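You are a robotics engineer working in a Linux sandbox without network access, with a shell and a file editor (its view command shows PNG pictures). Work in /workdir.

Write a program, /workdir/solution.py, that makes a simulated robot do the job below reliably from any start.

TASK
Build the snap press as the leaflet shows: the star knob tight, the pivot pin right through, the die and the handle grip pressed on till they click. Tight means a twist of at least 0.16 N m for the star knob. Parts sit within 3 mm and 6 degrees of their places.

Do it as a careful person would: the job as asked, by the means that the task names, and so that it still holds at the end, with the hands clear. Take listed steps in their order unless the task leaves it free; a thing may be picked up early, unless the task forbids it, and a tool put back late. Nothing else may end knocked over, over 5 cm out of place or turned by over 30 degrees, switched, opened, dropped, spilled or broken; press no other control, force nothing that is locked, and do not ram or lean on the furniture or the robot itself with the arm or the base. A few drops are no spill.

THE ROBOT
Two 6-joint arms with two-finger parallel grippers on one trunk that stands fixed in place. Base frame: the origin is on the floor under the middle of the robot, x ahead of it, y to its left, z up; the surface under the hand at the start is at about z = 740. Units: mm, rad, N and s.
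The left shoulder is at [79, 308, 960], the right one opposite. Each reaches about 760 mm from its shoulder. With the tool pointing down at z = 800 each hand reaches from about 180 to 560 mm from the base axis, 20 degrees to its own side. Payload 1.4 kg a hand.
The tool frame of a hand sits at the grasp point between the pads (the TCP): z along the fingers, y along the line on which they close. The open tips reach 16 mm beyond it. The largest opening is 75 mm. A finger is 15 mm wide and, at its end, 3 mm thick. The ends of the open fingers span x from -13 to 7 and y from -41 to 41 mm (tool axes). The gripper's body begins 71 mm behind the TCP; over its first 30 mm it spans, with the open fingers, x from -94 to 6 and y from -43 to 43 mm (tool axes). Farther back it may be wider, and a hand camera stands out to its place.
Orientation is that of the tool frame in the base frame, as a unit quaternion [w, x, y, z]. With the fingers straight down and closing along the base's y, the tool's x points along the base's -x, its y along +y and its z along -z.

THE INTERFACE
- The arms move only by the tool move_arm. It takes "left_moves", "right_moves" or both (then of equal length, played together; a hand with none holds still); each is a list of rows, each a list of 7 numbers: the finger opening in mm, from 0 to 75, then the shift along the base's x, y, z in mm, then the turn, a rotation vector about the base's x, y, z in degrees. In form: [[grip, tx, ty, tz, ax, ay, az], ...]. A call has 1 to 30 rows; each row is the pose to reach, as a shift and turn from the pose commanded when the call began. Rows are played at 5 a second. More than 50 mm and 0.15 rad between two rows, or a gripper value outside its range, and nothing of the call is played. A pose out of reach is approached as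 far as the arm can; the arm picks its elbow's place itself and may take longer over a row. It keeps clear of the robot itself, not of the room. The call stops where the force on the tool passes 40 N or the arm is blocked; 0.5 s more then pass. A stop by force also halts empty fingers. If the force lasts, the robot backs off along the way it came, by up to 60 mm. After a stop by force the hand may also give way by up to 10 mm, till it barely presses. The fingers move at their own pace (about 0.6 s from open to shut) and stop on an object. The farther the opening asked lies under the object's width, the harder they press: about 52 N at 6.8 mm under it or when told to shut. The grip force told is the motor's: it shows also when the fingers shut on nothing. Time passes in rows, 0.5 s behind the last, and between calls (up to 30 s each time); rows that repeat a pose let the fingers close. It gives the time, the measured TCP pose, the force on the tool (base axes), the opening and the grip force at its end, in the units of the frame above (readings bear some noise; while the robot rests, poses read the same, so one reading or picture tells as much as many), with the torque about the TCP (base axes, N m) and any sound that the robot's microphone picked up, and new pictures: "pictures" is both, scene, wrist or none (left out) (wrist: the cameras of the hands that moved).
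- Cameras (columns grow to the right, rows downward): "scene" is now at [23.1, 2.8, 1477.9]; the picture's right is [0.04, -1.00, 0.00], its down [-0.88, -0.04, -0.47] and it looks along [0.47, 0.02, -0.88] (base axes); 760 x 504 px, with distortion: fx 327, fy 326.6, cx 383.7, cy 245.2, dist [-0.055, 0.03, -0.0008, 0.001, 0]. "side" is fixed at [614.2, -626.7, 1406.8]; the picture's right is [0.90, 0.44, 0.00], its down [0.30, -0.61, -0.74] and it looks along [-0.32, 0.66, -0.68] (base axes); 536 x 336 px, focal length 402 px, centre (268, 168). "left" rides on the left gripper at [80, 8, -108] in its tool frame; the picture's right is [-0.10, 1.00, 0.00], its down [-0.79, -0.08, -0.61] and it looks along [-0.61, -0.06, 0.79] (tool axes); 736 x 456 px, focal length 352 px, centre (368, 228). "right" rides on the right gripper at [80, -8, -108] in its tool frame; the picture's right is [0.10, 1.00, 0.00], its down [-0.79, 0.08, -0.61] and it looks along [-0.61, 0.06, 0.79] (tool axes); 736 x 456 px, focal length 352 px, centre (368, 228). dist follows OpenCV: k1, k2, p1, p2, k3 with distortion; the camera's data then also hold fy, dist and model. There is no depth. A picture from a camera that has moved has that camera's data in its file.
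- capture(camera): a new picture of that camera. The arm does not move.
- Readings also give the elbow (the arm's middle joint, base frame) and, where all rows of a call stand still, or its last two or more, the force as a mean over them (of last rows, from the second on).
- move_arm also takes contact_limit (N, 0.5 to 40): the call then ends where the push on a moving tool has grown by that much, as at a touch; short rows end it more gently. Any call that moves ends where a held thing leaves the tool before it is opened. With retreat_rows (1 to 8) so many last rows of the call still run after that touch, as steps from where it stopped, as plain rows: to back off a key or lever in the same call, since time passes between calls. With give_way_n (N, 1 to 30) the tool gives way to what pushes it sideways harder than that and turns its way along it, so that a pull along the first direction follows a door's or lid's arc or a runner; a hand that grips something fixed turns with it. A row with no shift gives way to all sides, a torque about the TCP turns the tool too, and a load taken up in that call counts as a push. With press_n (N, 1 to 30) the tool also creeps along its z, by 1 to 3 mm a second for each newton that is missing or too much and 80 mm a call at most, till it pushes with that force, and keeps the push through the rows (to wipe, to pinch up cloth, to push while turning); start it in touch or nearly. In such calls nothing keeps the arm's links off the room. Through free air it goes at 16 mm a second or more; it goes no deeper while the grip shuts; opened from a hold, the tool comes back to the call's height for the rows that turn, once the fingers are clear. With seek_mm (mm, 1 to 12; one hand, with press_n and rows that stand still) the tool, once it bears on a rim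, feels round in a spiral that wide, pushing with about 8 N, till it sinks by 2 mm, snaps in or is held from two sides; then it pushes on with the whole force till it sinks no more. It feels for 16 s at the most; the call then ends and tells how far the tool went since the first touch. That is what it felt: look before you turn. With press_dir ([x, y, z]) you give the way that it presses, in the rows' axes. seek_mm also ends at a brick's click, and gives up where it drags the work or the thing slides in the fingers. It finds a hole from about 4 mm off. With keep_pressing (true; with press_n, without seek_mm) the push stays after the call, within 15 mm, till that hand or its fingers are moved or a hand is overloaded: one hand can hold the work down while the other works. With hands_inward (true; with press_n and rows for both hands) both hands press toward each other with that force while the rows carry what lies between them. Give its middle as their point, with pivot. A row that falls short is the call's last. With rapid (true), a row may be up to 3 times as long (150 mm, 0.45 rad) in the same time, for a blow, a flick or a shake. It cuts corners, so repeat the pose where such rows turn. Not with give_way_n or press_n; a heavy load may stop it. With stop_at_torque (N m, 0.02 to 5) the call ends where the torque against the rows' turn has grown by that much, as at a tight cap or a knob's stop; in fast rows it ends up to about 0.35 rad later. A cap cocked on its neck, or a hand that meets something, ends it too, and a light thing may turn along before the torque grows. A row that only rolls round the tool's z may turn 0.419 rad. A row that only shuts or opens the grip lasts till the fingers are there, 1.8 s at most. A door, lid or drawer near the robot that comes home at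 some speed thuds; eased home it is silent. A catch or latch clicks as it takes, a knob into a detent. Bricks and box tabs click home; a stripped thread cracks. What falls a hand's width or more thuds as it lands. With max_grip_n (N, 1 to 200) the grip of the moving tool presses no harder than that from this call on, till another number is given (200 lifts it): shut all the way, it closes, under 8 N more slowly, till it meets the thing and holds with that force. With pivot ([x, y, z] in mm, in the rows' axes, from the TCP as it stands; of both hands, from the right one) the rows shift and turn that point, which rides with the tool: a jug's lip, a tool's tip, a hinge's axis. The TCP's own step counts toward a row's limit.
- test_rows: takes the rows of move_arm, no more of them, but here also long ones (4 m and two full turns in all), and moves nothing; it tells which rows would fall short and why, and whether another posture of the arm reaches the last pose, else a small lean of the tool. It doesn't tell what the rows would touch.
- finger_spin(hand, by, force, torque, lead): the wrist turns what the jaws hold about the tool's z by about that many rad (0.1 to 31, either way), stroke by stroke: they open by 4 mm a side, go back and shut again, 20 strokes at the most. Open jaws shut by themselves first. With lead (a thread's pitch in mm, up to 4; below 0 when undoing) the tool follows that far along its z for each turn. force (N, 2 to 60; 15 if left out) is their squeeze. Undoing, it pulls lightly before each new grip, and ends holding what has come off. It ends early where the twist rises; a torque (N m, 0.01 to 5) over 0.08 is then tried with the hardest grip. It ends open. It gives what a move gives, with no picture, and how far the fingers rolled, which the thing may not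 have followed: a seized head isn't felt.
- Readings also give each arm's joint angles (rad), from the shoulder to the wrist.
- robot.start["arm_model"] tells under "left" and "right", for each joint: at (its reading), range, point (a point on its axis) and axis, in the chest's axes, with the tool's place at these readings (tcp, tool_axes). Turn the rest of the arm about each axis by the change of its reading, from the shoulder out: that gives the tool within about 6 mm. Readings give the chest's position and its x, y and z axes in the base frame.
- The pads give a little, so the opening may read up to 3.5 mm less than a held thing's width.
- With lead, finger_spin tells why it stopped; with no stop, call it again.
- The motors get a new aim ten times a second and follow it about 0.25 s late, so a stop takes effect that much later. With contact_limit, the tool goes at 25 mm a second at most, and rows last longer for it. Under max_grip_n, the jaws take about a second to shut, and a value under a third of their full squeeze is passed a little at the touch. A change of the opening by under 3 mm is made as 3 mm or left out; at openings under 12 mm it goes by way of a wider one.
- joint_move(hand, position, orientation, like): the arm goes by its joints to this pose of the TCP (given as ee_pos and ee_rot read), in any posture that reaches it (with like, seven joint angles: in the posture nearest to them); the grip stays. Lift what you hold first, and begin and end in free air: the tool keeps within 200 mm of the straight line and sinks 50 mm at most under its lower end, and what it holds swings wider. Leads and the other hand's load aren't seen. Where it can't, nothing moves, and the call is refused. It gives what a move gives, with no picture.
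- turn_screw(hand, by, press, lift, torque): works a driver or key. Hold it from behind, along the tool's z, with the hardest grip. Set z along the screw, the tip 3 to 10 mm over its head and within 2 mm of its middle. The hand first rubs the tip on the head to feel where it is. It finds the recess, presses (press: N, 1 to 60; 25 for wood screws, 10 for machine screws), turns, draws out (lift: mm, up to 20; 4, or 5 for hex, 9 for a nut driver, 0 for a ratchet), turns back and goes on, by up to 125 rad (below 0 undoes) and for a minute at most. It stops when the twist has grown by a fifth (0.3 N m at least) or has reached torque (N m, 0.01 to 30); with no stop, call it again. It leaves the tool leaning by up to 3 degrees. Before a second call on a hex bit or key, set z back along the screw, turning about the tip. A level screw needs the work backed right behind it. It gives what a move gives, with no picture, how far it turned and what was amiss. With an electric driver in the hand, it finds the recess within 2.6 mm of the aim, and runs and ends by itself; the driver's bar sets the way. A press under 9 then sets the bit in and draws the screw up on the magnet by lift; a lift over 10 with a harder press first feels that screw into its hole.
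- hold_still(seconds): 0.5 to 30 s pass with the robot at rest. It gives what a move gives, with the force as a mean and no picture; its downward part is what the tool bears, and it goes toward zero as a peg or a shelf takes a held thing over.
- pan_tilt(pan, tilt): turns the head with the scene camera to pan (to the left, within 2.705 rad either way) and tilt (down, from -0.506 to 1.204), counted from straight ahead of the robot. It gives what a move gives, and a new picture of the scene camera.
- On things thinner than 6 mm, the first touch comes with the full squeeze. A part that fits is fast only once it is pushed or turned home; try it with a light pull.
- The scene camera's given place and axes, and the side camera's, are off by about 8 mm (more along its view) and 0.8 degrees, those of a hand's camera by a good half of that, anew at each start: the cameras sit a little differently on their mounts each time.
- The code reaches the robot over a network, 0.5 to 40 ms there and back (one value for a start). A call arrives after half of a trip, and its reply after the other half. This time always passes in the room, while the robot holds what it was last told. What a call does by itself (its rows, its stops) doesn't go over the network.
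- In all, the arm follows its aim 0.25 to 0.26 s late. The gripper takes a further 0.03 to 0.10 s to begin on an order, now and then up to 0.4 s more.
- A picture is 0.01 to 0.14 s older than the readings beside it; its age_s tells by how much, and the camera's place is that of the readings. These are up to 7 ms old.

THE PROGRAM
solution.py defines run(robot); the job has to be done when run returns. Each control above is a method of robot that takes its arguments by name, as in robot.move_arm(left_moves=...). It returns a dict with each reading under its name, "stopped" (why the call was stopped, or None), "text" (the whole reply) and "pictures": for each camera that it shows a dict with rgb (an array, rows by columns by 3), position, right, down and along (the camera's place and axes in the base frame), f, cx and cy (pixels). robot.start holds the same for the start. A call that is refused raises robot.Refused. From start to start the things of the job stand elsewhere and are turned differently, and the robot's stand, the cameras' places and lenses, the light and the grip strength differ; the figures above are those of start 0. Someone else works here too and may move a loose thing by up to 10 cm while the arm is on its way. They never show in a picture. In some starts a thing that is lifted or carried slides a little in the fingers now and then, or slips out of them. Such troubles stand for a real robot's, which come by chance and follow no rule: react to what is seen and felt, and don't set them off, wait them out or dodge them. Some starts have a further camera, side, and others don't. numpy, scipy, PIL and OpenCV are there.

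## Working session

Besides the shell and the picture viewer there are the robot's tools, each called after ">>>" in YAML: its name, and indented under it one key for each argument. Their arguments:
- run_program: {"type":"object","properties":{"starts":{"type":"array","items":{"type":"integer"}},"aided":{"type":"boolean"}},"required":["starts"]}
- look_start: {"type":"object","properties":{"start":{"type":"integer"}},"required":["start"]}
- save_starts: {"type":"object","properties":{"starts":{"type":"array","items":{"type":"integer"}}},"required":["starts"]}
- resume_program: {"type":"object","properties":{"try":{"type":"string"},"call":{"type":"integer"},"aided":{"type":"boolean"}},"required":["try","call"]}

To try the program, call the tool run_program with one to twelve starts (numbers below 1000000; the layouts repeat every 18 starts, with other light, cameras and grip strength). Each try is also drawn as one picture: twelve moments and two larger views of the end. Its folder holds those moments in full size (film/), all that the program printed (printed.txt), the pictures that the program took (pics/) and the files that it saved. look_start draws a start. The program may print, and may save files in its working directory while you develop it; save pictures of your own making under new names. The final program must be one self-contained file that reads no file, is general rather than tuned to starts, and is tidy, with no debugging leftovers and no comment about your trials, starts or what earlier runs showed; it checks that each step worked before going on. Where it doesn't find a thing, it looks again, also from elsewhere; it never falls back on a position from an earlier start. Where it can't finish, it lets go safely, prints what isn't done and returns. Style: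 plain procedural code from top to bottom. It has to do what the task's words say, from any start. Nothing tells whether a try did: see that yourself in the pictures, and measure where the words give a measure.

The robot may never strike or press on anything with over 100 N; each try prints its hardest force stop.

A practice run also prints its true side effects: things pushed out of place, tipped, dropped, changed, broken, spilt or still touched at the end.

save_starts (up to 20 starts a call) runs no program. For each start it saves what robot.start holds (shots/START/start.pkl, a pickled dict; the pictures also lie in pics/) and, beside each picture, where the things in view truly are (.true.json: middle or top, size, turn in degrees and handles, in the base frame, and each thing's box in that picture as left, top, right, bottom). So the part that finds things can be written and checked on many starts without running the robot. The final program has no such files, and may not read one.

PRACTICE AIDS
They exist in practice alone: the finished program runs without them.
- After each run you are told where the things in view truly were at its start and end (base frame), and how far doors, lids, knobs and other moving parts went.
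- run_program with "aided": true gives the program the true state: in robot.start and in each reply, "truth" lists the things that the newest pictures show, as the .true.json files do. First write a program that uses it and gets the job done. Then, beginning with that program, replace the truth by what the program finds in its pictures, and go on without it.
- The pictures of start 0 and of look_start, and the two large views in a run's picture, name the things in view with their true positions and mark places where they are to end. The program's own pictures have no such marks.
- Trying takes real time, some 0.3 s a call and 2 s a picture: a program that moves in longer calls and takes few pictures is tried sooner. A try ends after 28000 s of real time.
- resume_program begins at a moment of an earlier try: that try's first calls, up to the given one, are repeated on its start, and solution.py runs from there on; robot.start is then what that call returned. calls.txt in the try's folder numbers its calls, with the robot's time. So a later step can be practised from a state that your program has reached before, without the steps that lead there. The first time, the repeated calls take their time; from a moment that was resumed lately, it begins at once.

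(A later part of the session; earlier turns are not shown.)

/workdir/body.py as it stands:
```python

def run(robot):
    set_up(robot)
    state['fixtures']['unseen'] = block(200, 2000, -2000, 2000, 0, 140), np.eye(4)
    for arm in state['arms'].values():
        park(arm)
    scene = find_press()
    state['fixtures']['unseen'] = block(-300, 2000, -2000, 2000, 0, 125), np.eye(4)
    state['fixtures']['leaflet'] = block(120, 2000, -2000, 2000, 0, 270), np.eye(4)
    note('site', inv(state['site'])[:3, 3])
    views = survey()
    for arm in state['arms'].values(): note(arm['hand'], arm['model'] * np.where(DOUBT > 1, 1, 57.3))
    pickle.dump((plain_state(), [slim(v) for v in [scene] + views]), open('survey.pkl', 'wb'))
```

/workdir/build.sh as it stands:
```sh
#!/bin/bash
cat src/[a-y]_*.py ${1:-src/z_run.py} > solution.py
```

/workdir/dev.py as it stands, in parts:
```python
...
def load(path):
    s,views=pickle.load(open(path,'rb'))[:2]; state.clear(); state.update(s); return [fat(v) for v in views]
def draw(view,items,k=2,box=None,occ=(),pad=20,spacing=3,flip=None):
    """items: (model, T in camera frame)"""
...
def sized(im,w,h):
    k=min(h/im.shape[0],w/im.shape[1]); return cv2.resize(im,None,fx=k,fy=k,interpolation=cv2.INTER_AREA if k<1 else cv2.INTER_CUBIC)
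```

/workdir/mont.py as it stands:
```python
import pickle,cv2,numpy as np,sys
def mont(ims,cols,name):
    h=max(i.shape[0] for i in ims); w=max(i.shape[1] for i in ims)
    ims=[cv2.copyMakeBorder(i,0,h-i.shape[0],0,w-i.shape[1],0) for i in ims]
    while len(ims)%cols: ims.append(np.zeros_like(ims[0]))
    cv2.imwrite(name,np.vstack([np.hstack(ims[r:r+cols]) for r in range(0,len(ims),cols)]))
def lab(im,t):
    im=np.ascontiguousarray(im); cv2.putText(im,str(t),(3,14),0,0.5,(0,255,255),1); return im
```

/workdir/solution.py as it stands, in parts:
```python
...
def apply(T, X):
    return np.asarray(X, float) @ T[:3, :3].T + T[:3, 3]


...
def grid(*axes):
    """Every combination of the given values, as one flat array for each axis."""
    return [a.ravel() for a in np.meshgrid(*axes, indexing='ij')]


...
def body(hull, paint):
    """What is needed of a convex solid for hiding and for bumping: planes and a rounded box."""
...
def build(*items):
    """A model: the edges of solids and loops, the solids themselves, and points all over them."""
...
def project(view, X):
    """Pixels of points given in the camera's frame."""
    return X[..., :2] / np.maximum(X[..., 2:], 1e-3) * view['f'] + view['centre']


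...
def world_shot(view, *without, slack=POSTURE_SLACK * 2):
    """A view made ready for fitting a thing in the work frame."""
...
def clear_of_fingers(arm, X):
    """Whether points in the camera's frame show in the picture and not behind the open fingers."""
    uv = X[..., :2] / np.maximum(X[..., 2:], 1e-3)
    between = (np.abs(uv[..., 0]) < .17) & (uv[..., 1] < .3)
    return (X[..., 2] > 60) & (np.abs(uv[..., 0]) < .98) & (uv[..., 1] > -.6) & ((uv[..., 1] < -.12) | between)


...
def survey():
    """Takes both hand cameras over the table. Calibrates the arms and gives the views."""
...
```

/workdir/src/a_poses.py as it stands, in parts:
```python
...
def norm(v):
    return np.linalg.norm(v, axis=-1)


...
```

>>> run_program:
  starts: [18,19,20]
  aided: true

```text
start 18: the program ran to its end; ended at 90 s after 49 calls; force stops 0; side effects: none; picture: runs/010_start18/film.png
truly, at the start (base frame, mm): press head middle [593.0, 30.0, 759.0], turned -91.0 degrees; return spring middle [246.0, 8.0, 759.0], turned 43.0 degrees; press ram middle [453.0, 107.0, 794.0], turned 150.0 degrees; press lever middle [380.0, -287.0, 769.0], turned 76.0 degrees; pivot pin middle [300.0, -330.0, 767.0], turned -90.0 degrees; lower die middle [318.0, 301.0, 752.0], turned -86.0 degrees; star knob middle [232.0, -187.0, 756.0], turned -174.0 degrees; handle grip middle [385.0, 170.0, 766.0], turned 177.0 degrees; coiled strap middle [311.0, 531.0, 749.0], turned 90.0 degrees; folded orange pouch middle [410.0, 515.0, 749.0], turned -96.0 degrees; snap press base middle [435.0, -48.0, 814.0], turned -90.0 degrees; snap press work board middle [385.0, -50.0, 759.0], turned -90.0 degrees; folded green pouch middle [510.0, 550.0, 749.0], turned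 -86.0 degrees; pink mailer right inner wall middle [360.0, 656.0, 741.0], turned to 0.0 degrees (shut 90.0, open 0.0); pink mailer right wall top middle [360.0, 690.0, 741.0], turned to 0.0 degrees (shut 90.0, open 0.0); pink mailer right outer wall middle [360.0, 723.0, 741.0], turned to -0.0 degrees (shut 90.0, open 0.0)
truly, at the end (base frame, mm): press head middle [593.0, 30.0, 759.0], turned -91.0 degrees; return spring middle [246.0, 8.0, 759.0], turned 43.0 degrees; press ram middle [453.0, 107.0, 794.0], turned 150.0 degrees; press lever middle [380.0, -287.0, 769.0], turned 76.0 degrees; pivot pin middle [300.0, -330.0, 767.0], turned -90.0 degrees; lower die middle [318.0, 301.0, 752.0], turned -86.0 degrees; star knob middle [232.0, -187.0, 756.0], turned -174.0 degrees; handle grip middle [385.0, 170.0, 766.0], turned 177.0 degrees; coiled strap middle [311.0, 531.0, 749.0], turned 90.0 degrees; folded orange pouch middle [410.0, 515.0, 749.0], turned -96.0 degrees; pink mailer right inner wall middle [360.0, 656.0, 741.0], turned to 0.0 degrees (shut 90.0, open 0.0); pink mailer right wall top middle [360.0, 690.0, 741.0], turned to 0.0 degrees (shut 90.0, open 0.0); pink mailer right front ear middle [274.0, 733.0, 741.0], turned to -0.0 degrees (shut 90.0, open 0.0); folded green pouch middle [510.0, 550.0, 749.0], turned -86.0 degrees; pink mailer right outer wall middle [360.0, 723.0, 741.0], turned to -0.0 degrees (shut 90.0, open 0.0)
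truly, parts that move: pink mailer right inner wall turns from 90 (shut) to 0 (open) degrees: 0 at the start, 0 to 0 on the way, 0 at the end; pink mailer right wall top turns from 90 (shut) to 0 (open) degrees: 0 at the start, 0 to 0 on the way, 0 at the end; pink mailer right outer wall turns from 90 (shut) to 0 (open) degrees: -0 at the start, -0 to -0 on the way, -0 at the end; pink mailer right front ear turns from 90 (shut) to 0 (open) degrees: -0 at the start, -0 to -0 on the way, -0 at the end; pink mailer right back ear turns from 90 (shut) to 0 (open) degrees: 0 at the start, 0 to 0 on the way, 0 at the end

start 19: the program ran to its end; ended at 94 s after 49 calls; force stops 0; side effects: none; picture: runs/010_start19/film.png
truly, at the start (base frame, mm): press head middle [504.0, -245.0, 792.0], turned 60.0 degrees; return spring middle [231.0, 110.0, 754.0], turned 146.0 degrees; press ram middle [219.0, 14.0, 785.0], turned -63.0 degrees; press lever middle [380.0, -237.0, 769.0], turned 72.0 degrees; pivot pin middle [300.0, -280.0, 767.0], turned -90.0 degrees; lower die middle [337.0, 272.0, 761.0], turned 30.0 degrees; star knob middle [226.0, -129.0, 751.0], turned 75.0 degrees; handle grip middle [385.0, 220.0, 766.0], turned 177.0 degrees; snap press work board middle [385.0, 0.0, 759.0], turned -90.0 degrees; snap press base middle [435.0, 2.0, 814.0], turned -90.0 degrees
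truly, at the end (base frame, mm): press head middle [504.0, -245.0, 792.0], turned 60.0 degrees; return spring middle [231.0, 110.0, 754.0], turned 146.0 degrees; press ram middle [219.0, 14.0, 785.0], turned -63.0 degrees; press lever middle [380.0, -237.0, 769.0], turned 72.0 degrees; pivot pin middle [300.0, -280.0, 767.0], turned -90.0 degrees; lower die middle [337.0, 272.0, 761.0], turned 30.0 degrees; star knob middle [226.0, -129.0, 751.0], turned 75.0 degrees; handle grip middle [385.0, 220.0, 766.0], turned 177.0 degrees; coiled strap middle [311.0, 581.0, 749.0], turned 90.0 degrees; folded orange pouch middle [410.0, 565.0, 749.0], turned -96.0 degrees; pink mailer right inner wall middle [360.0, 706.0, 741.0], turned to 0.0 degrees (shut 90.0, open 0.0); folded green pouch middle [510.0, 600.0, 749.0], turned -86.0 degrees; pink mailer right wall top middle [360.0, 740.0, 741.0], turned to 0.0 degrees (shut 90.0, open 0.0); pink mailer right front ear middle [274.0, 783.0, 741.0], turned to -0.0 degrees (shut 90.0, open 0.0); pink mailer right outer wall middle [360.0, 773.0, 741.0], turned to -0.0 degrees (shut 90.0, open 0.0)
truly, parts that move: pink mailer right inner wall turns from 90 (shut) to 0 (open) degrees: 0 at the start, 0 to 0 on the way, 0 at the end; pink mailer right wall top turns from 90 (shut) to 0 (open) degrees: 0 at the start, 0 to 0 on the way, 0 at the end; pink mailer right front ear turns from 90 (shut) to 0 (open) degrees: -0 at the start, -0 to -0 on the way, -0 at the end; pink mailer right outer wall turns from 90 (shut) to 0 (open) degrees: -0 at the start, -0 to -0 on the way, -0 at the end; pink mailer right back ear turns from 90 (shut) to 0 (open) degrees: 0 at the start, 0 to 0 on the way, 0 at the end

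start 20: the program ran to its end; ended at 100 s after 49 calls; force stops 0; side effects: none; picture: runs/010_start20/film.png
truly, at the start (base frame, mm): press head middle [603.0, -182.0, 787.0], turned -103.0 degrees; return spring middle [288.0, 480.0, 750.0], turned 97.0 degrees; press ram middle [568.0, 52.0, 794.0], turned 127.0 degrees; press lever middle [430.0, -137.0, 769.0], turned 73.0 degrees; pivot pin middle [350.0, -180.0, 767.0], turned -90.0 degrees; lower die middle [364.0, 450.0, 752.0], turned -76.0 degrees; star knob middle [406.0, 8.0, 760.0], turned -75.0 degrees; handle grip middle [435.0, 320.0, 766.0], turned 177.0 degrees; snap press work board middle [435.0, 100.0, 759.0], turned -90.0 degrees; snap press base middle [485.0, 103.0, 814.0], turned -90.0 degrees; snap press leaflet middle [714.0, 163.0, 873.0], turned -86.0 degrees
truly, at the end (base frame, mm): press head middle [603.0, -182.0, 787.0], turned -103.0 degrees; return spring middle [288.0, 480.0, 750.0], turned 97.0 degrees; press ram middle [568.0, 52.0, 794.0], turned 127.0 degrees; press lever middle [430.0, -137.0, 769.0], turned 73.0 degrees; pivot pin middle [350.0, -180.0, 767.0], turned -90.0 degrees; lower die middle [364.0, 450.0, 752.0], turned -76.0 degrees; star knob middle [406.0, 8.0, 760.0], turned -75.0 degrees; handle grip middle [435.0, 320.0, 766.0], turned 177.0 degrees; coiled strap middle [360.0, 681.0, 749.0], turned 90.0 degrees; folded orange pouch middle [460.0, 665.0, 749.0], turned -96.0 degrees
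truly, parts that move: pink mailer right inner wall turns from 90 (shut) to 0 (open) degrees: 0 at the start, 0 to 0 on the way, 0 at the end; pink mailer right wall top turns from 90 (shut) to 0 (open) degrees: 0 at the start, 0 to 0 on the way, 0 at the end; pink mailer right outer wall turns from 90 (shut) to 0 (open) degrees: -0 at the start, -0 to -0 on the way, -0 at the end; pink mailer right front ear turns from 90 (shut) to 0 (open) degrees: -0 at the start, -0 to -0 on the way, -0 at the end
```

```bash
cd /workdir; cat runs/010_start18/notes.txt | awk '/sight/{printf "%s/%s/%s ",$5,$6,$7; next}{print}'; for s in 19 20; do grep -v sight runs/010_start$s/notes.txt; done
```

```text
[0 2] press [0.7  0.67 0.31 0.31 0.3 ] [0.79 0.79 0.79 0.79 0.79 0.79 0.58 0.24 0.24 0.25 0.24 0.79] 345
[0 2] site [445.46 -51.24 745.19]
10.42/0.75/432 2.91/0.6/348 1.94/0.7/390 0.85/0.75/372 0.66/0.76/314 0.57/0.71/380 0.48/0.66/318 0.55/0.69/256 0.46/0.68/283 0.54/0.89/104 0.33/0.71/429 [0 4] mount left 0.69 [-3.02 -0.04  3.7   0.   -0.    0.  ]
0.28/0.76/430 0.29/0.6/350 0.27/0.7/394 0.28/0.75/371 0.33/0.76/312 0.31/0.71/379 0.29/0.66/320 0.29/0.69/259 0.33/0.69/283 0.42/0.89/104 0.28/0.72/429 0.28/0.76/430 0.29/0.6/350 0.27/0.7/394 0.28/0.75/371 0.33/0.76/312 0.31/0.71/379 0.29/0.66/317 0.29/0.69/259 0.33/0.69/283 0.42/0.89/104 0.28/0.72/429 [0 5] misfit [0.58 2.58 2.66 3.38 1.01 1.65 0.98 2.02 0.94 0.86 0.88]
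10.44/0.76/385 2.47/0.78/108 1.98/0.77/355 2.61/0.67/367 0.85/0.71/359 0.61/0.77/441 0.44/0.77/270 0.52/0.72/429 0.53/0.77/389 0.41/0.78/359 0.4/0.76/314 [0 8] mount right 0.65 [-2.78  5.34 -2.23 -0.01  0.01 -0.01]
0.27/0.77/379 0.34/0.76/107 0.26/0.8/334 0.27/0.69/353 0.25/0.72/352 0.27/0.76/425 0.27/0.76/266 0.3/0.74/416 0.31/0.77/390 0.28/0.8/339 0.31/0.77/311 0.27/0.77/379 0.31/0.77/107 0.26/0.8/334 0.27/0.7/351 0.25/0.72/353 0.27/0.76/425 0.27/0.76/268 0.3/0.74/416 0.31/0.77/389 0.28/0.79/339 0.3/0.77/312 [0 8] misfit [2.11 5.89 5.93 1.92 1.36 1.8  2.66 3.05 2.1  4.   0.89]
[0 8] left [ 5.52  0.02 -5.28  0.02 -1.18 -0.09  1.11 -0.25 -0.95  0.13  0.19 -0.19 -0.43  0.5  -0.07 -1.68  1.32  1.74 -0.12 -0.11 -0.32 -0.16 -0.37 -0.05  0.    0.01  0.14  0.32  0.35  0.   -0.08  0.03  0.01
  0.04  0.   -0.01]
[0 8] right [-2.04  0.85 -8.63 -0.18 -0.68  0.06  1.08 -0.08 -3.42  0.1   0.11 -0.2   0.29 -0.03  0.04 -3.13 -0.88  1.78 -0.14  0.01 -0.15 -0.07 -0.15 -0.13  0.    0.    0.07  0.14  0.32  0.   -0.1  -0.06 -0.05
 -0.   -0.01 -0.05]
[0 2] press [0.81 0.75 0.37 0.36 0.33] [0.78 0.78 0.78 0.78 0.79 0.79 0.24 0.24 0.78 0.79 0.25 0.79] 308
[0 2] site [445.97  -2.69 756.07]
[0 4] mount left 0.71 [ 2.2   2.33 -8.7  -0.01 -0.01  0.  ]
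[0 5] misfit [0.39 2.55 6.31 1.55 0.89 5.32 1.92 7.42 0.73 0.79]
[0 7] mount right 0.49 [ 2.31 -1.96 -0.49 -0.    0.01  0.  ]
[0 8] misfit [1.93 1.67 1.45 2.7  2.23 1.2  2.57 1.65 3.98 1.41 5.44]
[0 8] left [21.64 -2.6   5.05  0.25 -0.42 -0.14  1.55  0.07 -0.82 -0.09  0.22 -0.14 -0.71 -0.22 -0.15  1.88  2.3   1.25 -0.14 -0.18 -0.28  0.23 -0.23 -0.07  0.    0.    0.24  0.21  0.32 -0.   -0.12 -0.02  0.01
 -0.01 -0.01 -0.01]
[0 8] right [-2.45 -4.66  5.77 -0.61 -0.82 -0.16  1.39 -0.67 -1.18  0.15  0.2  -0.2  -0.81 -0.26  0.49 -4.23  3.93  1.85 -0.14 -0.17 -0.31  0.07 -0.12 -0.06  0.    0.    0.12 -0.06  0.32  0.   -0.04  0.02  0.02
 -0.03 -0.01 -0.01]
[0 2] press [0.75 0.74 0.36 0.35 0.35] [0.8  0.8  0.8  0.8  0.8  0.8  0.59 0.25 0.25 0.8  0.24 0.8 ] 281
[0 2] site [482.22 108.36 745.55]
[0 4] mount left 0.66 [-0.52  0.87 -7.74  0.   -0.01 -0.01]
[0 4] misfit [2.19 7.88 3.47 4.5  3.82 2.6  5.01 2.48 1.59 1.44 8.47]
[0 7] mount right 0.62 [ 1.7  -0.41 -1.86 -0.    0.    0.  ]
[0 8] misfit [3.05 2.52 8.02 1.47 2.11 3.   1.6  6.49 1.06 2.58 9.84]
[0 8] left [ 3.55  7.74 -5.08  0.33 -1.34  0.04  1.98  0.16  0.73 -0.01  0.2   0.14  0.19  1.18 -0.27  1.33 -0.8  -1.26 -0.14 -0.1  -0.24 -0.04 -0.44 -0.02  0.   -0.02  0.11  0.31  0.37  0.   -0.11 -0.04 -0.03
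 -0.02  0.    0.01]
[0 8] right [-12.01   9.69  -9.45  -0.18  -0.25  -0.03   1.38  -0.27  -1.4    0.11   0.27   0.02  -0.16  -0.71  -1.39  -1.39   0.09  -0.17  -0.18  -0.08   0.07   0.28  -0.08  -0.12   0.     0.05   0.2    0.03
   0.31   0.    -0.03   0.01   0.04   0.04  -0.02   0.01]
```

>>> run_program:
  starts: [21,23,24,26,27,29,30,31,33,34]
  aided: true

```text
start 21: the program ran to its end; ended at 93 s after 49 calls; force stops 0; side effects: none; picture: runs/011_start21/film.png
truly, at the start (base frame, mm): press head middle [521.0, -291.0, 792.0], turned -90.0 degrees; return spring middle [305.0, 113.0, 759.0], turned -7.0 degrees; press ram middle [299.0, 50.0, 794.0], turned -144.0 degrees; press lever middle [430.0, -237.0, 769.0], turned 76.0 degrees; pivot pin middle [350.0, -280.0, 767.0], turned -90.0 degrees; lower die middle [366.0, 316.0, 761.0], turned -179.0 degrees; star knob middle [264.0, -138.0, 756.0], turned -76.0 degrees; handle grip middle [435.0, 220.0, 766.0], turned 177.0 degrees; snap press work board middle [435.0, 0.0, 759.0], turned -90.0 degrees; snap press base middle [485.0, 2.0, 814.0], turned -90.0 degrees
truly, at the end (base frame, mm): press head middle [521.0, -291.0, 792.0], turned -90.0 degrees; return spring middle [305.0, 113.0, 759.0], turned -7.0 degrees; press ram middle [299.0, 50.0, 794.0], turned -144.0 degrees; press lever middle [430.0, -237.0, 769.0], turned 76.0 degrees; pivot pin middle [350.0, -280.0, 767.0], turned -90.0 degrees; lower die middle [366.0, 316.0, 761.0], turned -179.0 degrees; star knob middle [264.0, -138.0, 756.0], turned -76.0 degrees; handle grip middle [435.0, 220.0, 766.0], turned 177.0 degrees; coiled strap middle [361.0, 581.0, 749.0], turned 90.0 degrees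; folded orange pouch middle [460.0, 565.0, 749.0], turned -96.0 degrees; pink mailer right inner wall middle [410.0, 706.0, 741.0], turned to 0.0 degrees (shut 90.0, open 0.0)
truly, parts that move: pink mailer right inner wall turns from 90 (shut) to 0 (open) degrees: 0 at the start, 0 to 0 on the way, 0 at the end; pink mailer right wall top turns from 90 (shut) to 0 (open) degrees: 0 at the start, 0 to 0 on the way, 0 at the end; pink mailer right front ear turns from 90 (shut) to 0 (open) degrees: -0 at the start, -0 to -0 on the way, -0 at the end

start 23: the program ran to its end; ended at 91 s after 49 calls; force stops 0; side effects: none; picture: runs/011_start23/film.png
truly, at the start (base frame, mm): press head middle [346.0, 83.0, 792.0], turned -108.0 degrees; return spring middle [555.0, 380.0, 759.0], turned 64.0 degrees; press ram middle [611.0, 138.0, 794.0], turned 148.0 degrees; press lever middle [480.0, -137.0, 769.0], turned 81.0 degrees; pivot pin middle [400.0, -180.0, 767.0], turned -90.0 degrees; lower die middle [416.0, 412.0, 761.0], turned -5.0 degrees; star knob middle [363.0, -97.0, 760.0], turned 48.0 degrees; handle grip middle [485.0, 320.0, 766.0], turned 177.0 degrees; snap press work board middle [485.0, 100.0, 759.0], turned -90.0 degrees; snap press base middle [535.0, 102.0, 814.0], turned -90.0 degrees
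truly, at the end (base frame, mm): press head middle [346.0, 83.0, 792.0], turned -108.0 degrees; return spring middle [555.0, 380.0, 759.0], turned 64.0 degrees; press ram middle [611.0, 138.0, 794.0], turned 148.0 degrees; press lever middle [480.0, -137.0, 769.0], turned 81.0 degrees; pivot pin middle [400.0, -180.0, 767.0], turned -90.0 degrees; lower die middle [416.0, 412.0, 761.0], turned -5.0 degrees; star knob middle [363.0, -97.0, 760.0], turned 48.0 degrees; handle grip middle [485.0, 320.0, 766.0], turned 177.0 degrees; coiled strap middle [411.0, 681.0, 749.0], turned 90.0 degrees; folded orange pouch middle [510.0, 665.0, 749.0], turned -96.0 degrees
truly, parts that move: pink mailer right inner wall turns from 90 (shut) to 0 (open) degrees: 0 at the start, 0 to 0 on the way, 0 at the end; pink mailer right wall top turns from 90 (shut) to 0 (open) degrees: 0 at the start, 0 to 0 on the way, 0 at the end; pink mailer right outer wall turns from 90 (shut) to 0 (open) degrees: -0 at the start, -0 to -0 on the way, -0 at the end; pink mailer right back ear turns from 90 (shut) to 0 (open) degrees: 0 at the start, 0 to 0 on the way, 0 at the end; pink mailer right front ear turns from 90 (shut) to 0 (open) degrees: -0 at the start, -0 to -0 on the way, -0 at the end

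start 24: the program ran to its end; ended at 91 s after 49 calls; force stops 0; side effects: none; picture: runs/011_start24/film.png
truly, at the start (base frame, mm): press head middle [610.0, -93.0, 790.0], turned 179.0 degrees; return spring middle [355.0, 546.0, 750.0], turned 23.0 degrees; press ram middle [563.0, 208.0, 794.0], turned 50.0 degrees; press lever middle [430.0, -87.0, 769.0], turned 71.0 degrees; pivot pin middle [350.0, -130.0, 767.0], turned -90.0 degrees; lower die middle [392.0, 492.0, 749.0], turned 117.0 degrees; star knob middle [340.0, -75.0, 760.0], turned -135.0 degrees; handle grip middle [435.0, 370.0, 766.0], turned 177.0 degrees; coiled strap middle [360.0, 731.0, 749.0], turned 90.0 degrees; folded orange pouch middle [460.0, 715.0, 749.0], turned -96.0 degrees; snap press work board middle [435.0, 150.0, 759.0], turned -90.0 degrees
truly, at the end (base frame, mm): press head middle [610.0, -93.0, 790.0], turned 179.0 degrees; return spring middle [355.0, 546.0, 750.0], turned 23.0 degrees; press ram middle [563.0, 208.0, 794.0], turned 50.0 degrees; press lever middle [430.0, -87.0, 769.0], turned 71.0 degrees; pivot pin middle [350.0, -130.0, 767.0], turned -90.0 degrees; lower die middle [392.0, 492.0, 749.0], turned 117.0 degrees; star knob middle [340.0, -75.0, 760.0], turned -135.0 degrees; handle grip middle [435.0, 370.0, 766.0], turned 177.0 degrees; coiled strap middle [360.0, 731.0, 749.0], turned 90.0 degrees

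start 26: the program ran to its end; ended at 92 s after 49 calls; force stops 0; side effects: none; picture: runs/011_start26/film.png
truly, at the start (base frame, mm): press head middle [383.0, -77.0, 792.0], turned -18.0 degrees; return spring middle [331.0, 318.0, 754.0], turned -31.0 degrees; press ram middle [608.0, 286.0, 794.0], turned 141.0 degrees; press lever middle [480.0, -137.0, 769.0], turned 80.0 degrees; pivot pin middle [400.0, -180.0, 767.0], turned -90.0 degrees; lower die middle [430.0, 429.0, 761.0], turned -153.0 degrees; star knob middle [426.0, -1.0, 760.0], turned 22.0 degrees; handle grip middle [485.0, 320.0, 766.0], turned 177.0 degrees; snap press work board middle [485.0, 100.0, 759.0], turned -90.0 degrees; snap press base middle [535.0, 102.0, 814.0], turned -90.0 degrees
truly, at the end (base frame, mm): press head middle [383.0, -77.0, 792.0], turned -18.0 degrees; return spring middle [331.0, 318.0, 754.0], turned -31.0 degrees; press ram middle [608.0, 286.0, 794.0], turned 141.0 degrees; press lever middle [480.0, -137.0, 769.0], turned 80.0 degrees; pivot pin middle [400.0, -180.0, 767.0], turned -90.0 degrees; lower die middle [430.0, 429.0, 761.0], turned -153.0 degrees; star knob middle [426.0, -1.0, 760.0], turned 22.0 degrees; handle grip middle [485.0, 320.0, 766.0], turned 177.0 degrees; coiled strap middle [411.0, 681.0, 749.0], turned 90.0 degrees; folded orange pouch middle [510.0, 665.0, 749.0], turned -96.0 degrees
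truly, parts that move: pink mailer right inner wall turns from 90 (shut) to 0 (open) degrees: 0 at the start, 0 to 0 on the way, 0 at the end; pink mailer right outer wall turns from 90 (shut) to 0 (open) degrees: -0 at the start, -0 to -0 on the way, -0 at the end

start 27: the program ran to its end; ended at 90 s after 49 calls; force stops 0; side effects: none; picture: runs/011_start27/film.png
truly, at the start (base frame, mm): press head middle [400.0, -318.0, 787.0], turned 11.0 degrees; return spring middle [315.0, 298.0, 750.0], turned 102.0 degrees; press ram middle [623.0, -15.0, 794.0], turned -128.0 degrees; press lever middle [480.0, -187.0, 769.0], turned 76.0 degrees; pivot pin middle [400.0, -230.0, 767.0], turned -90.0 degrees; lower die middle [358.0, 378.0, 761.0], turned -152.0 degrees; star knob middle [376.0, -136.0, 760.0], turned -66.0 degrees; handle grip middle [485.0, 270.0, 766.0], turned 177.0 degrees; coiled strap middle [411.0, 631.0, 749.0], turned 90.0 degrees; folded orange pouch middle [510.0, 615.0, 749.0], turned -96.0 degrees; snap press base middle [535.0, 52.0, 814.0], turned -90.0 degrees; snap press work board middle [485.0, 50.0, 759.0], turned -90.0 degrees
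truly, at the end (base frame, mm): press head middle [400.0, -318.0, 787.0], turned 11.0 degrees; return spring middle [315.0, 298.0, 750.0], turned 102.0 degrees; press ram middle [623.0, -15.0, 794.0], turned -128.0 degrees; press lever middle [480.0, -187.0, 769.0], turned 76.0 degrees; pivot pin middle [400.0, -230.0, 767.0], turned -90.0 degrees; lower die middle [358.0, 378.0, 761.0], turned -152.0 degrees; star knob middle [376.0, -136.0, 760.0], turned -66.0 degrees; handle grip middle [485.0, 270.0, 766.0], turned 177.0 degrees; coiled strap middle [411.0, 631.0, 749.0], turned 90.0 degrees; folded orange pouch middle [510.0, 615.0, 749.0], turned -96.0 degrees
truly, parts that move: pink mailer right inner wall turns from 90 (shut) to 0 (open) degrees: 0 at the start, 0 to 0 on the way, 0 at the end; pink mailer right wall top turns from 90 (shut) to 0 (open) degrees: 0 at the start, 0 to 0 on the way, 0 at the end; pink mailer right outer wall turns from 90 (shut) to 0 (open) degrees: -0 at the start, -0 to -0 on the way, -0 at the end; pink mailer right front ear turns from 90 (shut) to 0 (open) degrees: -0 at the start, -0 to -0 on the way, -0 at the end; pink mailer right back ear turns from 90 (shut) to 0 (open) degrees: 0 at the start, 0 to 0 on the way, 0 at the end

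start 29: the program ran to its end; ended at 94 s after 49 calls; force stops 0; side effects: none; picture: runs/011_start29/film.png
truly, at the start (base frame, mm): press head middle [311.0, -405.0, 783.0], turned -151.0 degrees; return spring middle [234.0, 113.0, 755.0], turned -118.0 degrees; press ram middle [375.0, 315.0, 794.0], turned -110.0 degrees; press lever middle [380.0, -237.0, 769.0], turned 78.0 degrees; pivot pin middle [300.0, -280.0, 767.0], turned -90.0 degrees; lower die middle [286.0, 298.0, 761.0], turned 47.0 degrees; star knob middle [286.0, -163.0, 760.0], turned 50.0 degrees; handle grip middle [385.0, 220.0, 766.0], turned 177.0 degrees; snap press work board middle [385.0, 0.0, 759.0], turned -90.0 degrees; snap press base middle [435.0, 2.0, 814.0], turned -90.0 degrees; snap press leaflet middle [695.0, 90.0, 873.0], turned -78.0 degrees
truly, at the end (base frame, mm): press head middle [311.0, -405.0, 783.0], turned -151.0 degrees; return spring middle [234.0, 113.0, 755.0], turned -118.0 degrees; press ram middle [375.0, 315.0, 794.0], turned -110.0 degrees; press lever middle [380.0, -237.0, 769.0], turned 78.0 degrees; pivot pin middle [300.0, -280.0, 767.0], turned -90.0 degrees; lower die middle [286.0, 298.0, 761.0], turned 47.0 degrees; star knob middle [286.0, -163.0, 760.0], turned 50.0 degrees; handle grip middle [385.0, 220.0, 766.0], turned 177.0 degrees; coiled strap middle [311.0, 581.0, 749.0], turned 90.0 degrees; folded orange pouch middle [410.0, 565.0, 749.0], turned -96.0 degrees; pink mailer right inner wall middle [360.0, 706.0, 741.0], turned to 0.0 degrees (shut 90.0, open 0.0); folded green pouch middle [510.0, 600.0, 749.0], turned -86.0 degrees; pink mailer right wall top middle [360.0, 740.0, 741.0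], turned to 0.0 degrees (shut 90.0, open 0.0); pink mailer right front ear middle [274.0, 783.0, 741.0], turned to -0.0 degrees (shut 90.0, open 0.0)
truly, parts that move: pink mailer right inner wall turns from 90 (shut) to 0 (open) degrees: 0 at the start, 0 to 0 on the way, 0 at the end; pink mailer right wall top turns from 90 (shut) to 0 (open) degrees: 0 at the start, 0 to 0 on the way, 0 at the end; pink mailer right front ear turns from 90 (shut) to 0 (open) degrees: -0 at the start, -0 to -0 on the way, -0 at the end; pink mailer right outer wall turns from 90 (shut) to 0 (open) degrees: -0 at the start, -0 to -0 on the way, -0 at the end; pink mailer right back ear turns from 90 (shut) to 0 (open) degrees: 0 at the start, 0 to 0 on the way, 0 at the end

start 30: the program ran to its end; ended at 84 s after 49 calls; force stops 0; side effects: none; picture: runs/011_start30/film.png
truly, at the start (base frame, mm): press head middle [321.0, -6.0, 792.0], turned 24.0 degrees; return spring middle [351.0, 276.0, 759.0], turned -105.0 degrees; press ram middle [586.0, 182.0, 751.0], turned -2.0 degrees; press lever middle [430.0, -187.0, 769.0], turned 83.0 degrees; pivot pin middle [350.0, -230.0, 767.0], turned -90.0 degrees; lower die middle [340.0, 373.0, 761.0], turned -36.0 degrees; star knob middle [299.0, -93.0, 760.0], turned 38.0 degrees; handle grip middle [435.0, 270.0, 766.0], turned 177.0 degrees; snap press work board middle [435.0, 50.0, 759.0], turned -90.0 degrees; snap press base middle [485.0, 53.0, 814.0], turned -90.0 degrees; snap press leaflet middle [745.0, 123.0, 873.0], turned -81.0 degrees
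truly, at the end (base frame, mm): press head middle [321.0, -6.0, 792.0], turned 24.0 degrees; return spring middle [351.0, 276.0, 759.0], turned -105.0 degrees; press ram middle [586.0, 182.0, 751.0], turned -2.0 degrees; press lever middle [430.0, -187.0, 769.0], turned 83.0 degrees; pivot pin middle [350.0, -230.0, 767.0], turned -90.0 degrees; lower die middle [340.0, 373.0, 761.0], turned -36.0 degrees; star knob middle [299.0, -93.0, 760.0], turned 38.0 degrees; handle grip middle [435.0, 270.0, 766.0], turned 177.0 degrees; coiled strap middle [360.0, 631.0, 749.0], turned 90.0 degrees; folded orange pouch middle [460.0, 615.0, 749.0], turned -96.0 degrees
truly, parts that move: pink mailer right inner wall turns from 90 (shut) to 0 (open) degrees: 0 at the start, 0 to 0 on the way, 0 at the end

start 31: the program ran to its end; ended at 86 s after 49 calls; force stops 0; side effects: none; picture: runs/011_start31/film.png
truly, at the start (base frame, mm): press head middle [640.0, 26.0, 759.0], turned -91.0 degrees; return spring middle [286.0, 184.0, 755.0], turned 117.0 degrees; press ram middle [547.0, 196.0, 794.0], turned -94.0 degrees; press lever middle [430.0, -187.0, 769.0], turned 76.0 degrees; pivot pin middle [350.0, -230.0, 767.0], turned -90.0 degrees; lower die middle [308.0, 308.0, 761.0], turned -174.0 degrees; star knob middle [337.0, -110.0, 760.0], turned 71.0 degrees; handle grip middle [435.0, 270.0, 766.0], turned 177.0 degrees; snap press work board middle [435.0, 50.0, 759.0], turned -90.0 degrees; snap press base middle [485.0, 53.0, 814.0], turned -90.0 degrees
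truly, at the end (base frame, mm): press head middle [640.0, 26.0, 759.0], turned -91.0 degrees; return spring middle [286.0, 184.0, 755.0], turned 117.0 degrees; press ram middle [547.0, 196.0, 794.0], turned -94.0 degrees; press lever middle [430.0, -187.0, 769.0], turned 76.0 degrees; pivot pin middle [350.0, -230.0, 767.0], turned -90.0 degrees; lower die middle [308.0, 308.0, 761.0], turned -174.0 degrees; star knob middle [337.0, -110.0, 760.0], turned 71.0 degrees; handle grip middle [435.0, 270.0, 766.0], turned 177.0 degrees; coiled strap middle [360.0, 631.0, 749.0], turned 90.0 degrees; folded orange pouch middle [460.0, 615.0, 749.0], turned -96.0 degrees
truly, parts that move: pink mailer right inner wall turns from 90 (shut) to 0 (open) degrees: 0 at the start, 0 to 0 on the way, 0 at the end; pink mailer right wall top turns from 90 (shut) to 0 (open) degrees: 0 at the start, 0 to 0 on the way, 0 at the end; pink mailer right outer wall turns from 90 (shut) to 0 (open) degrees: -0 at the start, -0 to -0 on the way, -0 at the end; pink mailer right front ear turns from 90 (shut) to 0 (open) degrees: -0 at the start, -0 to -0 on the way, -0 at the end; pink mailer right back ear turns from 90 (shut) to 0 (open) degrees: 0 at the start, 0 to 0 on the way, 0 at the end

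start 33: the program ran to its end; ended at 94 s after 49 calls; force stops 0; side effects: none; picture: runs/011_start33/film.png
truly, at the start (base frame, mm): press head middle [422.0, -14.0, 792.0], turned -66.0 degrees; return spring middle [761.0, 323.0, 750.0], turned -3.0 degrees; press ram middle [370.0, 193.0, 785.0], turned -31.0 degrees; press lever middle [530.0, -187.0, 769.0], turned 82.0 degrees; pivot pin middle [450.0, -230.0, 767.0], turned -90.0 degrees; lower die middle [370.0, 347.0, 752.0], turned 62.0 degrees; star knob middle [473.0, -179.0, 760.0], turned -134.0 degrees; handle grip middle [535.0, 270.0, 766.0], turned 177.0 degrees; snap press work board middle [535.0, 50.0, 759.0], turned -90.0 degrees; snap press base middle [585.0, 53.0, 814.0], turned -90.0 degrees
truly, at the end (base frame, mm): press head middle [422.0, -14.0, 792.0], turned -66.0 degrees; return spring middle [761.0, 323.0, 750.0], turned -3.0 degrees; press ram middle [370.0, 193.0, 785.0], turned -31.0 degrees; press lever middle [530.0, -187.0, 769.0], turned 82.0 degrees; pivot pin middle [450.0, -230.0, 767.0], turned -90.0 degrees; lower die middle [370.0, 347.0, 752.0], turned 62.0 degrees; star knob middle [473.0, -179.0, 760.0], turned -134.0 degrees; handle grip middle [535.0, 270.0, 766.0], turned 177.0 degrees; coiled strap middle [460.0, 631.0, 749.0], turned 90.0 degrees
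truly, parts that move: pink mailer right inner wall turns from 90 (shut) to 0 (open) degrees: 0 at the start, 0 to 0 on the way, 0 at the end; pink mailer right wall top turns from 90 (shut) to 0 (open) degrees: 0 at the start, 0 to 0 on the way, 0 at the end; pink mailer right outer wall turns from 90 (shut) to 0 (open) degrees: -0 at the start, -0 to -0 on the way, -0 at the end; pink mailer right front ear turns from 90 (shut) to 0 (open) degrees: -0 at the start, -0 to -0 on the way, -0 at the end; pink mailer right back ear turns from 90 (shut) to 0 (open) degrees: 0 at the start, 0 to 0 on the way, 0 at the end

start 34: the program ran to its end; ended at 90 s after 49 calls; force stops 0; side effects: none; picture: runs/011_start34/film.png
truly, at the start (base frame, mm): press head middle [549.0, -161.0, 792.0], turned -56.0 degrees; return spring middle [361.0, -27.0, 759.0], turned -147.0 degrees; press ram middle [325.0, 419.0, 751.0], turned 45.0 degrees; press lever middle [430.0, -187.0, 769.0], turned 73.0 degrees; pivot pin middle [350.0, -230.0, 767.0], turned -90.0 degrees; lower die middle [380.0, 285.0, 760.0], turned -155.0 degrees; star knob middle [363.0, -178.0, 760.0], turned 97.0 degrees; handle grip middle [435.0, 270.0, 766.0], turned 177.0 degrees; snap press work board middle [435.0, 50.0, 759.0], turned -90.0 degrees; snap press base middle [485.0, 52.0, 814.0], turned -90.0 degrees
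truly, at the end (base frame, mm): press head middle [549.0, -161.0, 792.0], turned -56.0 degrees; return spring middle [361.0, -27.0, 759.0], turned -147.0 degrees; press ram middle [325.0, 419.0, 751.0], turned 45.0 degrees; press lever middle [430.0, -187.0, 769.0], turned 73.0 degrees; pivot pin middle [350.0, -230.0, 767.0], turned -90.0 degrees; lower die middle [380.0, 285.0, 760.0], turned -155.0 degrees; star knob middle [363.0, -178.0, 760.0], turned 97.0 degrees; handle grip middle [435.0, 270.0, 766.0], turned 177.0 degrees; coiled strap middle [361.0, 631.0, 749.0], turned 90.0 degrees; folded orange pouch middle [460.0, 615.0, 749.0], turned -96.0 degrees
truly, parts that move: pink mailer right inner wall turns from 90 (shut) to 0 (open) degrees: 0 at the start, 0 to 0 on the way, 0 at the end; pink mailer right wall top turns from 90 (shut) to 0 (open) degrees: 0 at the start, 0 to 0 on the way, 0 at the end; pink mailer right outer wall turns from 90 (shut) to 0 (open) degrees: -0 at the start, -0 to -0 on the way, -0 at the end; pink mailer right front ear turns from 90 (shut) to 0 (open) degrees: -0 at the start, -0 to -0 on the way, -0 at the end; pink mailer right back ear turns from 90 (shut) to 0 (open) degrees: 0 at the start, 0 to 0 on the way, 0 at the end
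```

```bash
cd /workdir
for d in runs/011_*; do echo $d $(grep -E 'mount' $d/notes.txt | awk '{print $5}') $(grep misfit $d/notes.txt | tr -d '[]' | awk '{m=0;for(i=4;i<=NF;i++)if($i>m)m=$i; printf "n=%d max=%s ",NF-3,m}') $(grep -c STOP $d/notes.txt); done
cat > t7.py <<'E'
from dev import *
import sys
V=load('runs/011_start31/survey.pkl')
def ortho(v,z,k=1.,box=(-270,200,-450,450)):
    xs=np.arange(box[1],box[0],-k); ys=np.arange(box[3],box[2],-k)
    P=np.array(grid(xs,ys,[z])).T; s=world_shot(v); X=apply(s['look'],P); uv=project(v,X).reshape(len(xs),len(ys),2).astype(np.float32)
    im=cv2.remap(v['image'],uv,None,cv2.INTER_LINEAR)
    ok=clear_of_fingers(None,X).reshape(len(xs),len(ys)) if 'hand' in v else np.ones(im.shape[:2],bool)
    im[~ok]=np.nan; return im
ims=[]
for r in ('011_start31','011_start27','011_start33','011_start24'):
    V=load(f'runs/{r}/survey.pkl')
    ims.append(np.nan_to_num(np.nanmedian([ortho(v,3,1.25,(-290,300,-480,480)) for v in V[1:]],0))[:,:,::-1].astype(np.uint8))
mont(ims,2,'v/a.png')
E
python3 t7.py 2>&1 | tail -3
```

```text
runs/011_start21 0.59 0.55 n=11 max=5.01 n=11 max=5.97 0
runs/011_start23 0.65 0.59 n=11 max=7.56 n=11 max=23.59 0
runs/011_start24 0.66 0.6 n=11 max=13.73 n=11 max=17.44 0
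runs/011_start26 0.64 0.61 n=11 max=5.82 n=11 max=9.14 0
runs/011_start27 0.64 0.6 n=11 max=7.3 n=11 max=9.46 0
runs/011_start29 0.65 0.61 n=10 max=7.5 n=11 max=4.74 0
runs/011_start30 0.61 0.57 n=11 max=4.74 n=11 max=11.27 0
runs/011_start31 0.63 0.58 n=11 max=8.37 n=11 max=14.49 0
runs/011_start33 0.74 0.64 n=11 max=13.64 n=11 max=11.02 0
runs/011_start34 0.62 0.64 n=11 max=8.3 n=11 max=15.48 1
/workdir/t7.py:13: RuntimeWarning: All-NaN slice encountered
  ims.append(np.nan_to_num(np.nanmedian([ortho(v,3,1.25,(-290,300,-480,480)) for v in V[1:]],0))[:,:,::-1].astype(np.uint8))
```

View /workdir/v/a.png

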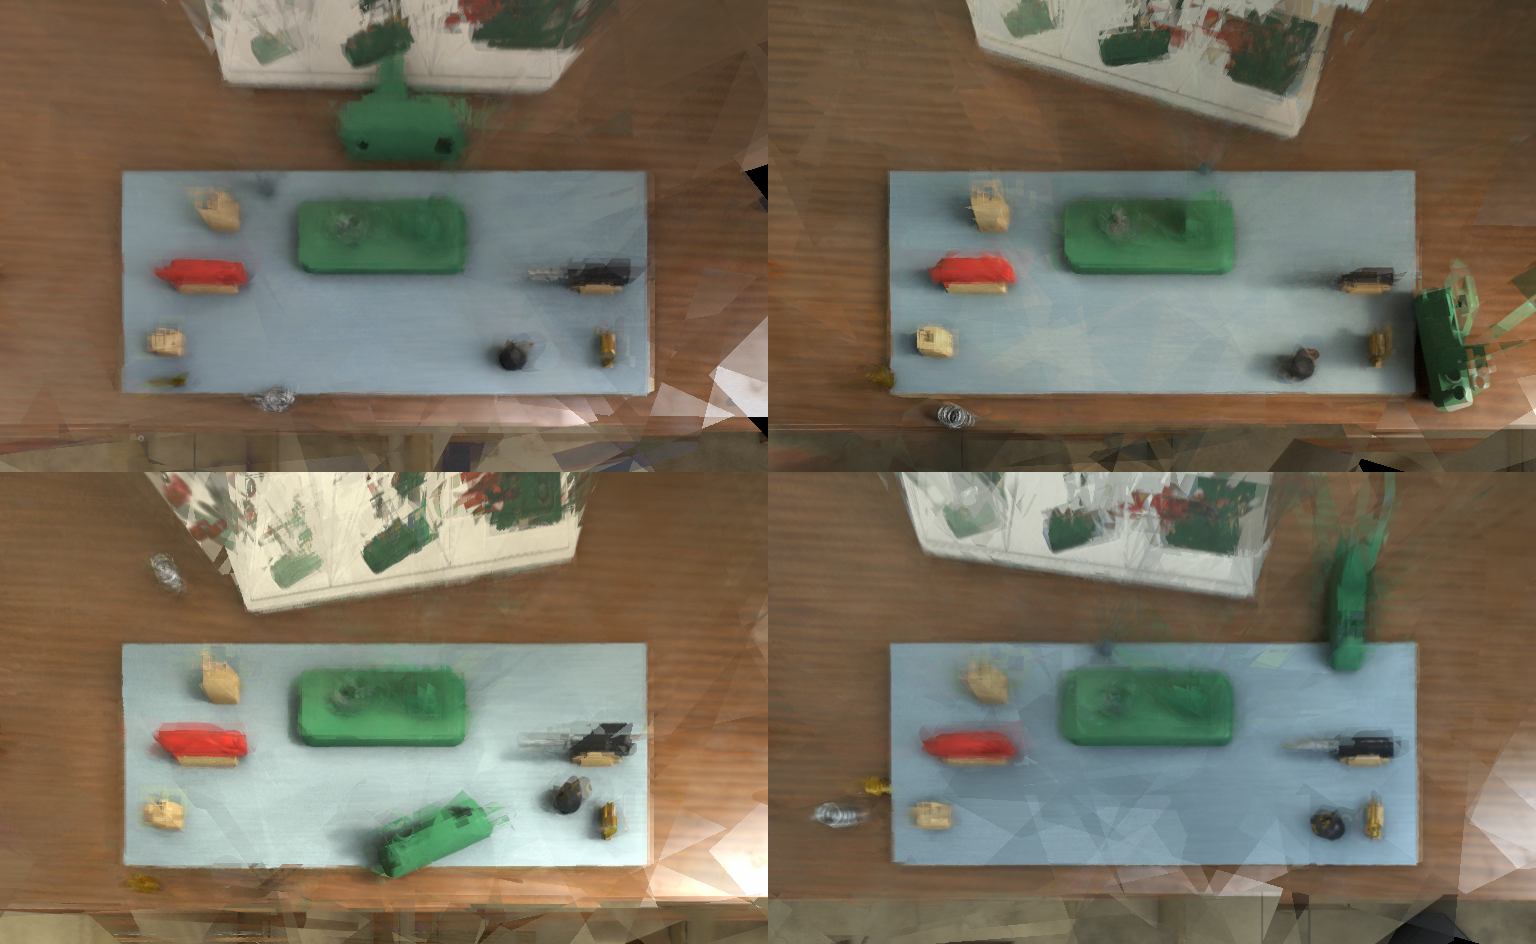

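```bash
cd /workdir && grep STOP runs/011_start34/notes.txt; cat > t2.py <<'E'
from dev import *
ims=[]
V=load('runs/011_start33/survey.pkl')
for P in ([15,212,15],[-125,280,15],[-50,220,15],[-50,-265,15],[-135,-280,15]):
    c=[]
    for v in V[1:]:
        s=world_shot(v); X=apply(s['look'],[P])
        if clear_of_fingers(None,X)[0]: c.append((norm(X[0]),v,X))
    c.sort(key=lambda x:x[0])
    for d,v,X in c[:2]:
        u=project(v,X)[0]; r=int(62*352/X[0,2]); im=cv2.getRectSubPix(v['rgb'],(2*r,int(1.4*r)),tuple(u))[::-1,::-1,::-1]
        ims.append(sized(im,370,260))
L=pickle.load(open('runs/005_start12/log.pkl','rb'))
for i in (41,42,43,44,16,17): ims.append(sized(L[i][2]['pictures'][L[i][1]]['rgb'][::-1,::-1,::-1][196:,180:550].copy(),370,260))
mont(ims,4,'v/a.png')
E
python3 t2.py
```

```text
[0 7] STOP right None ['right hand out of reach, approached as far as the arm can: row 9 (row 9: joint 4 at its end (1 is at the shoulder); short by 8.0 mm and 0.07 rad)'] [6.66 4.21 2.6 ]
```

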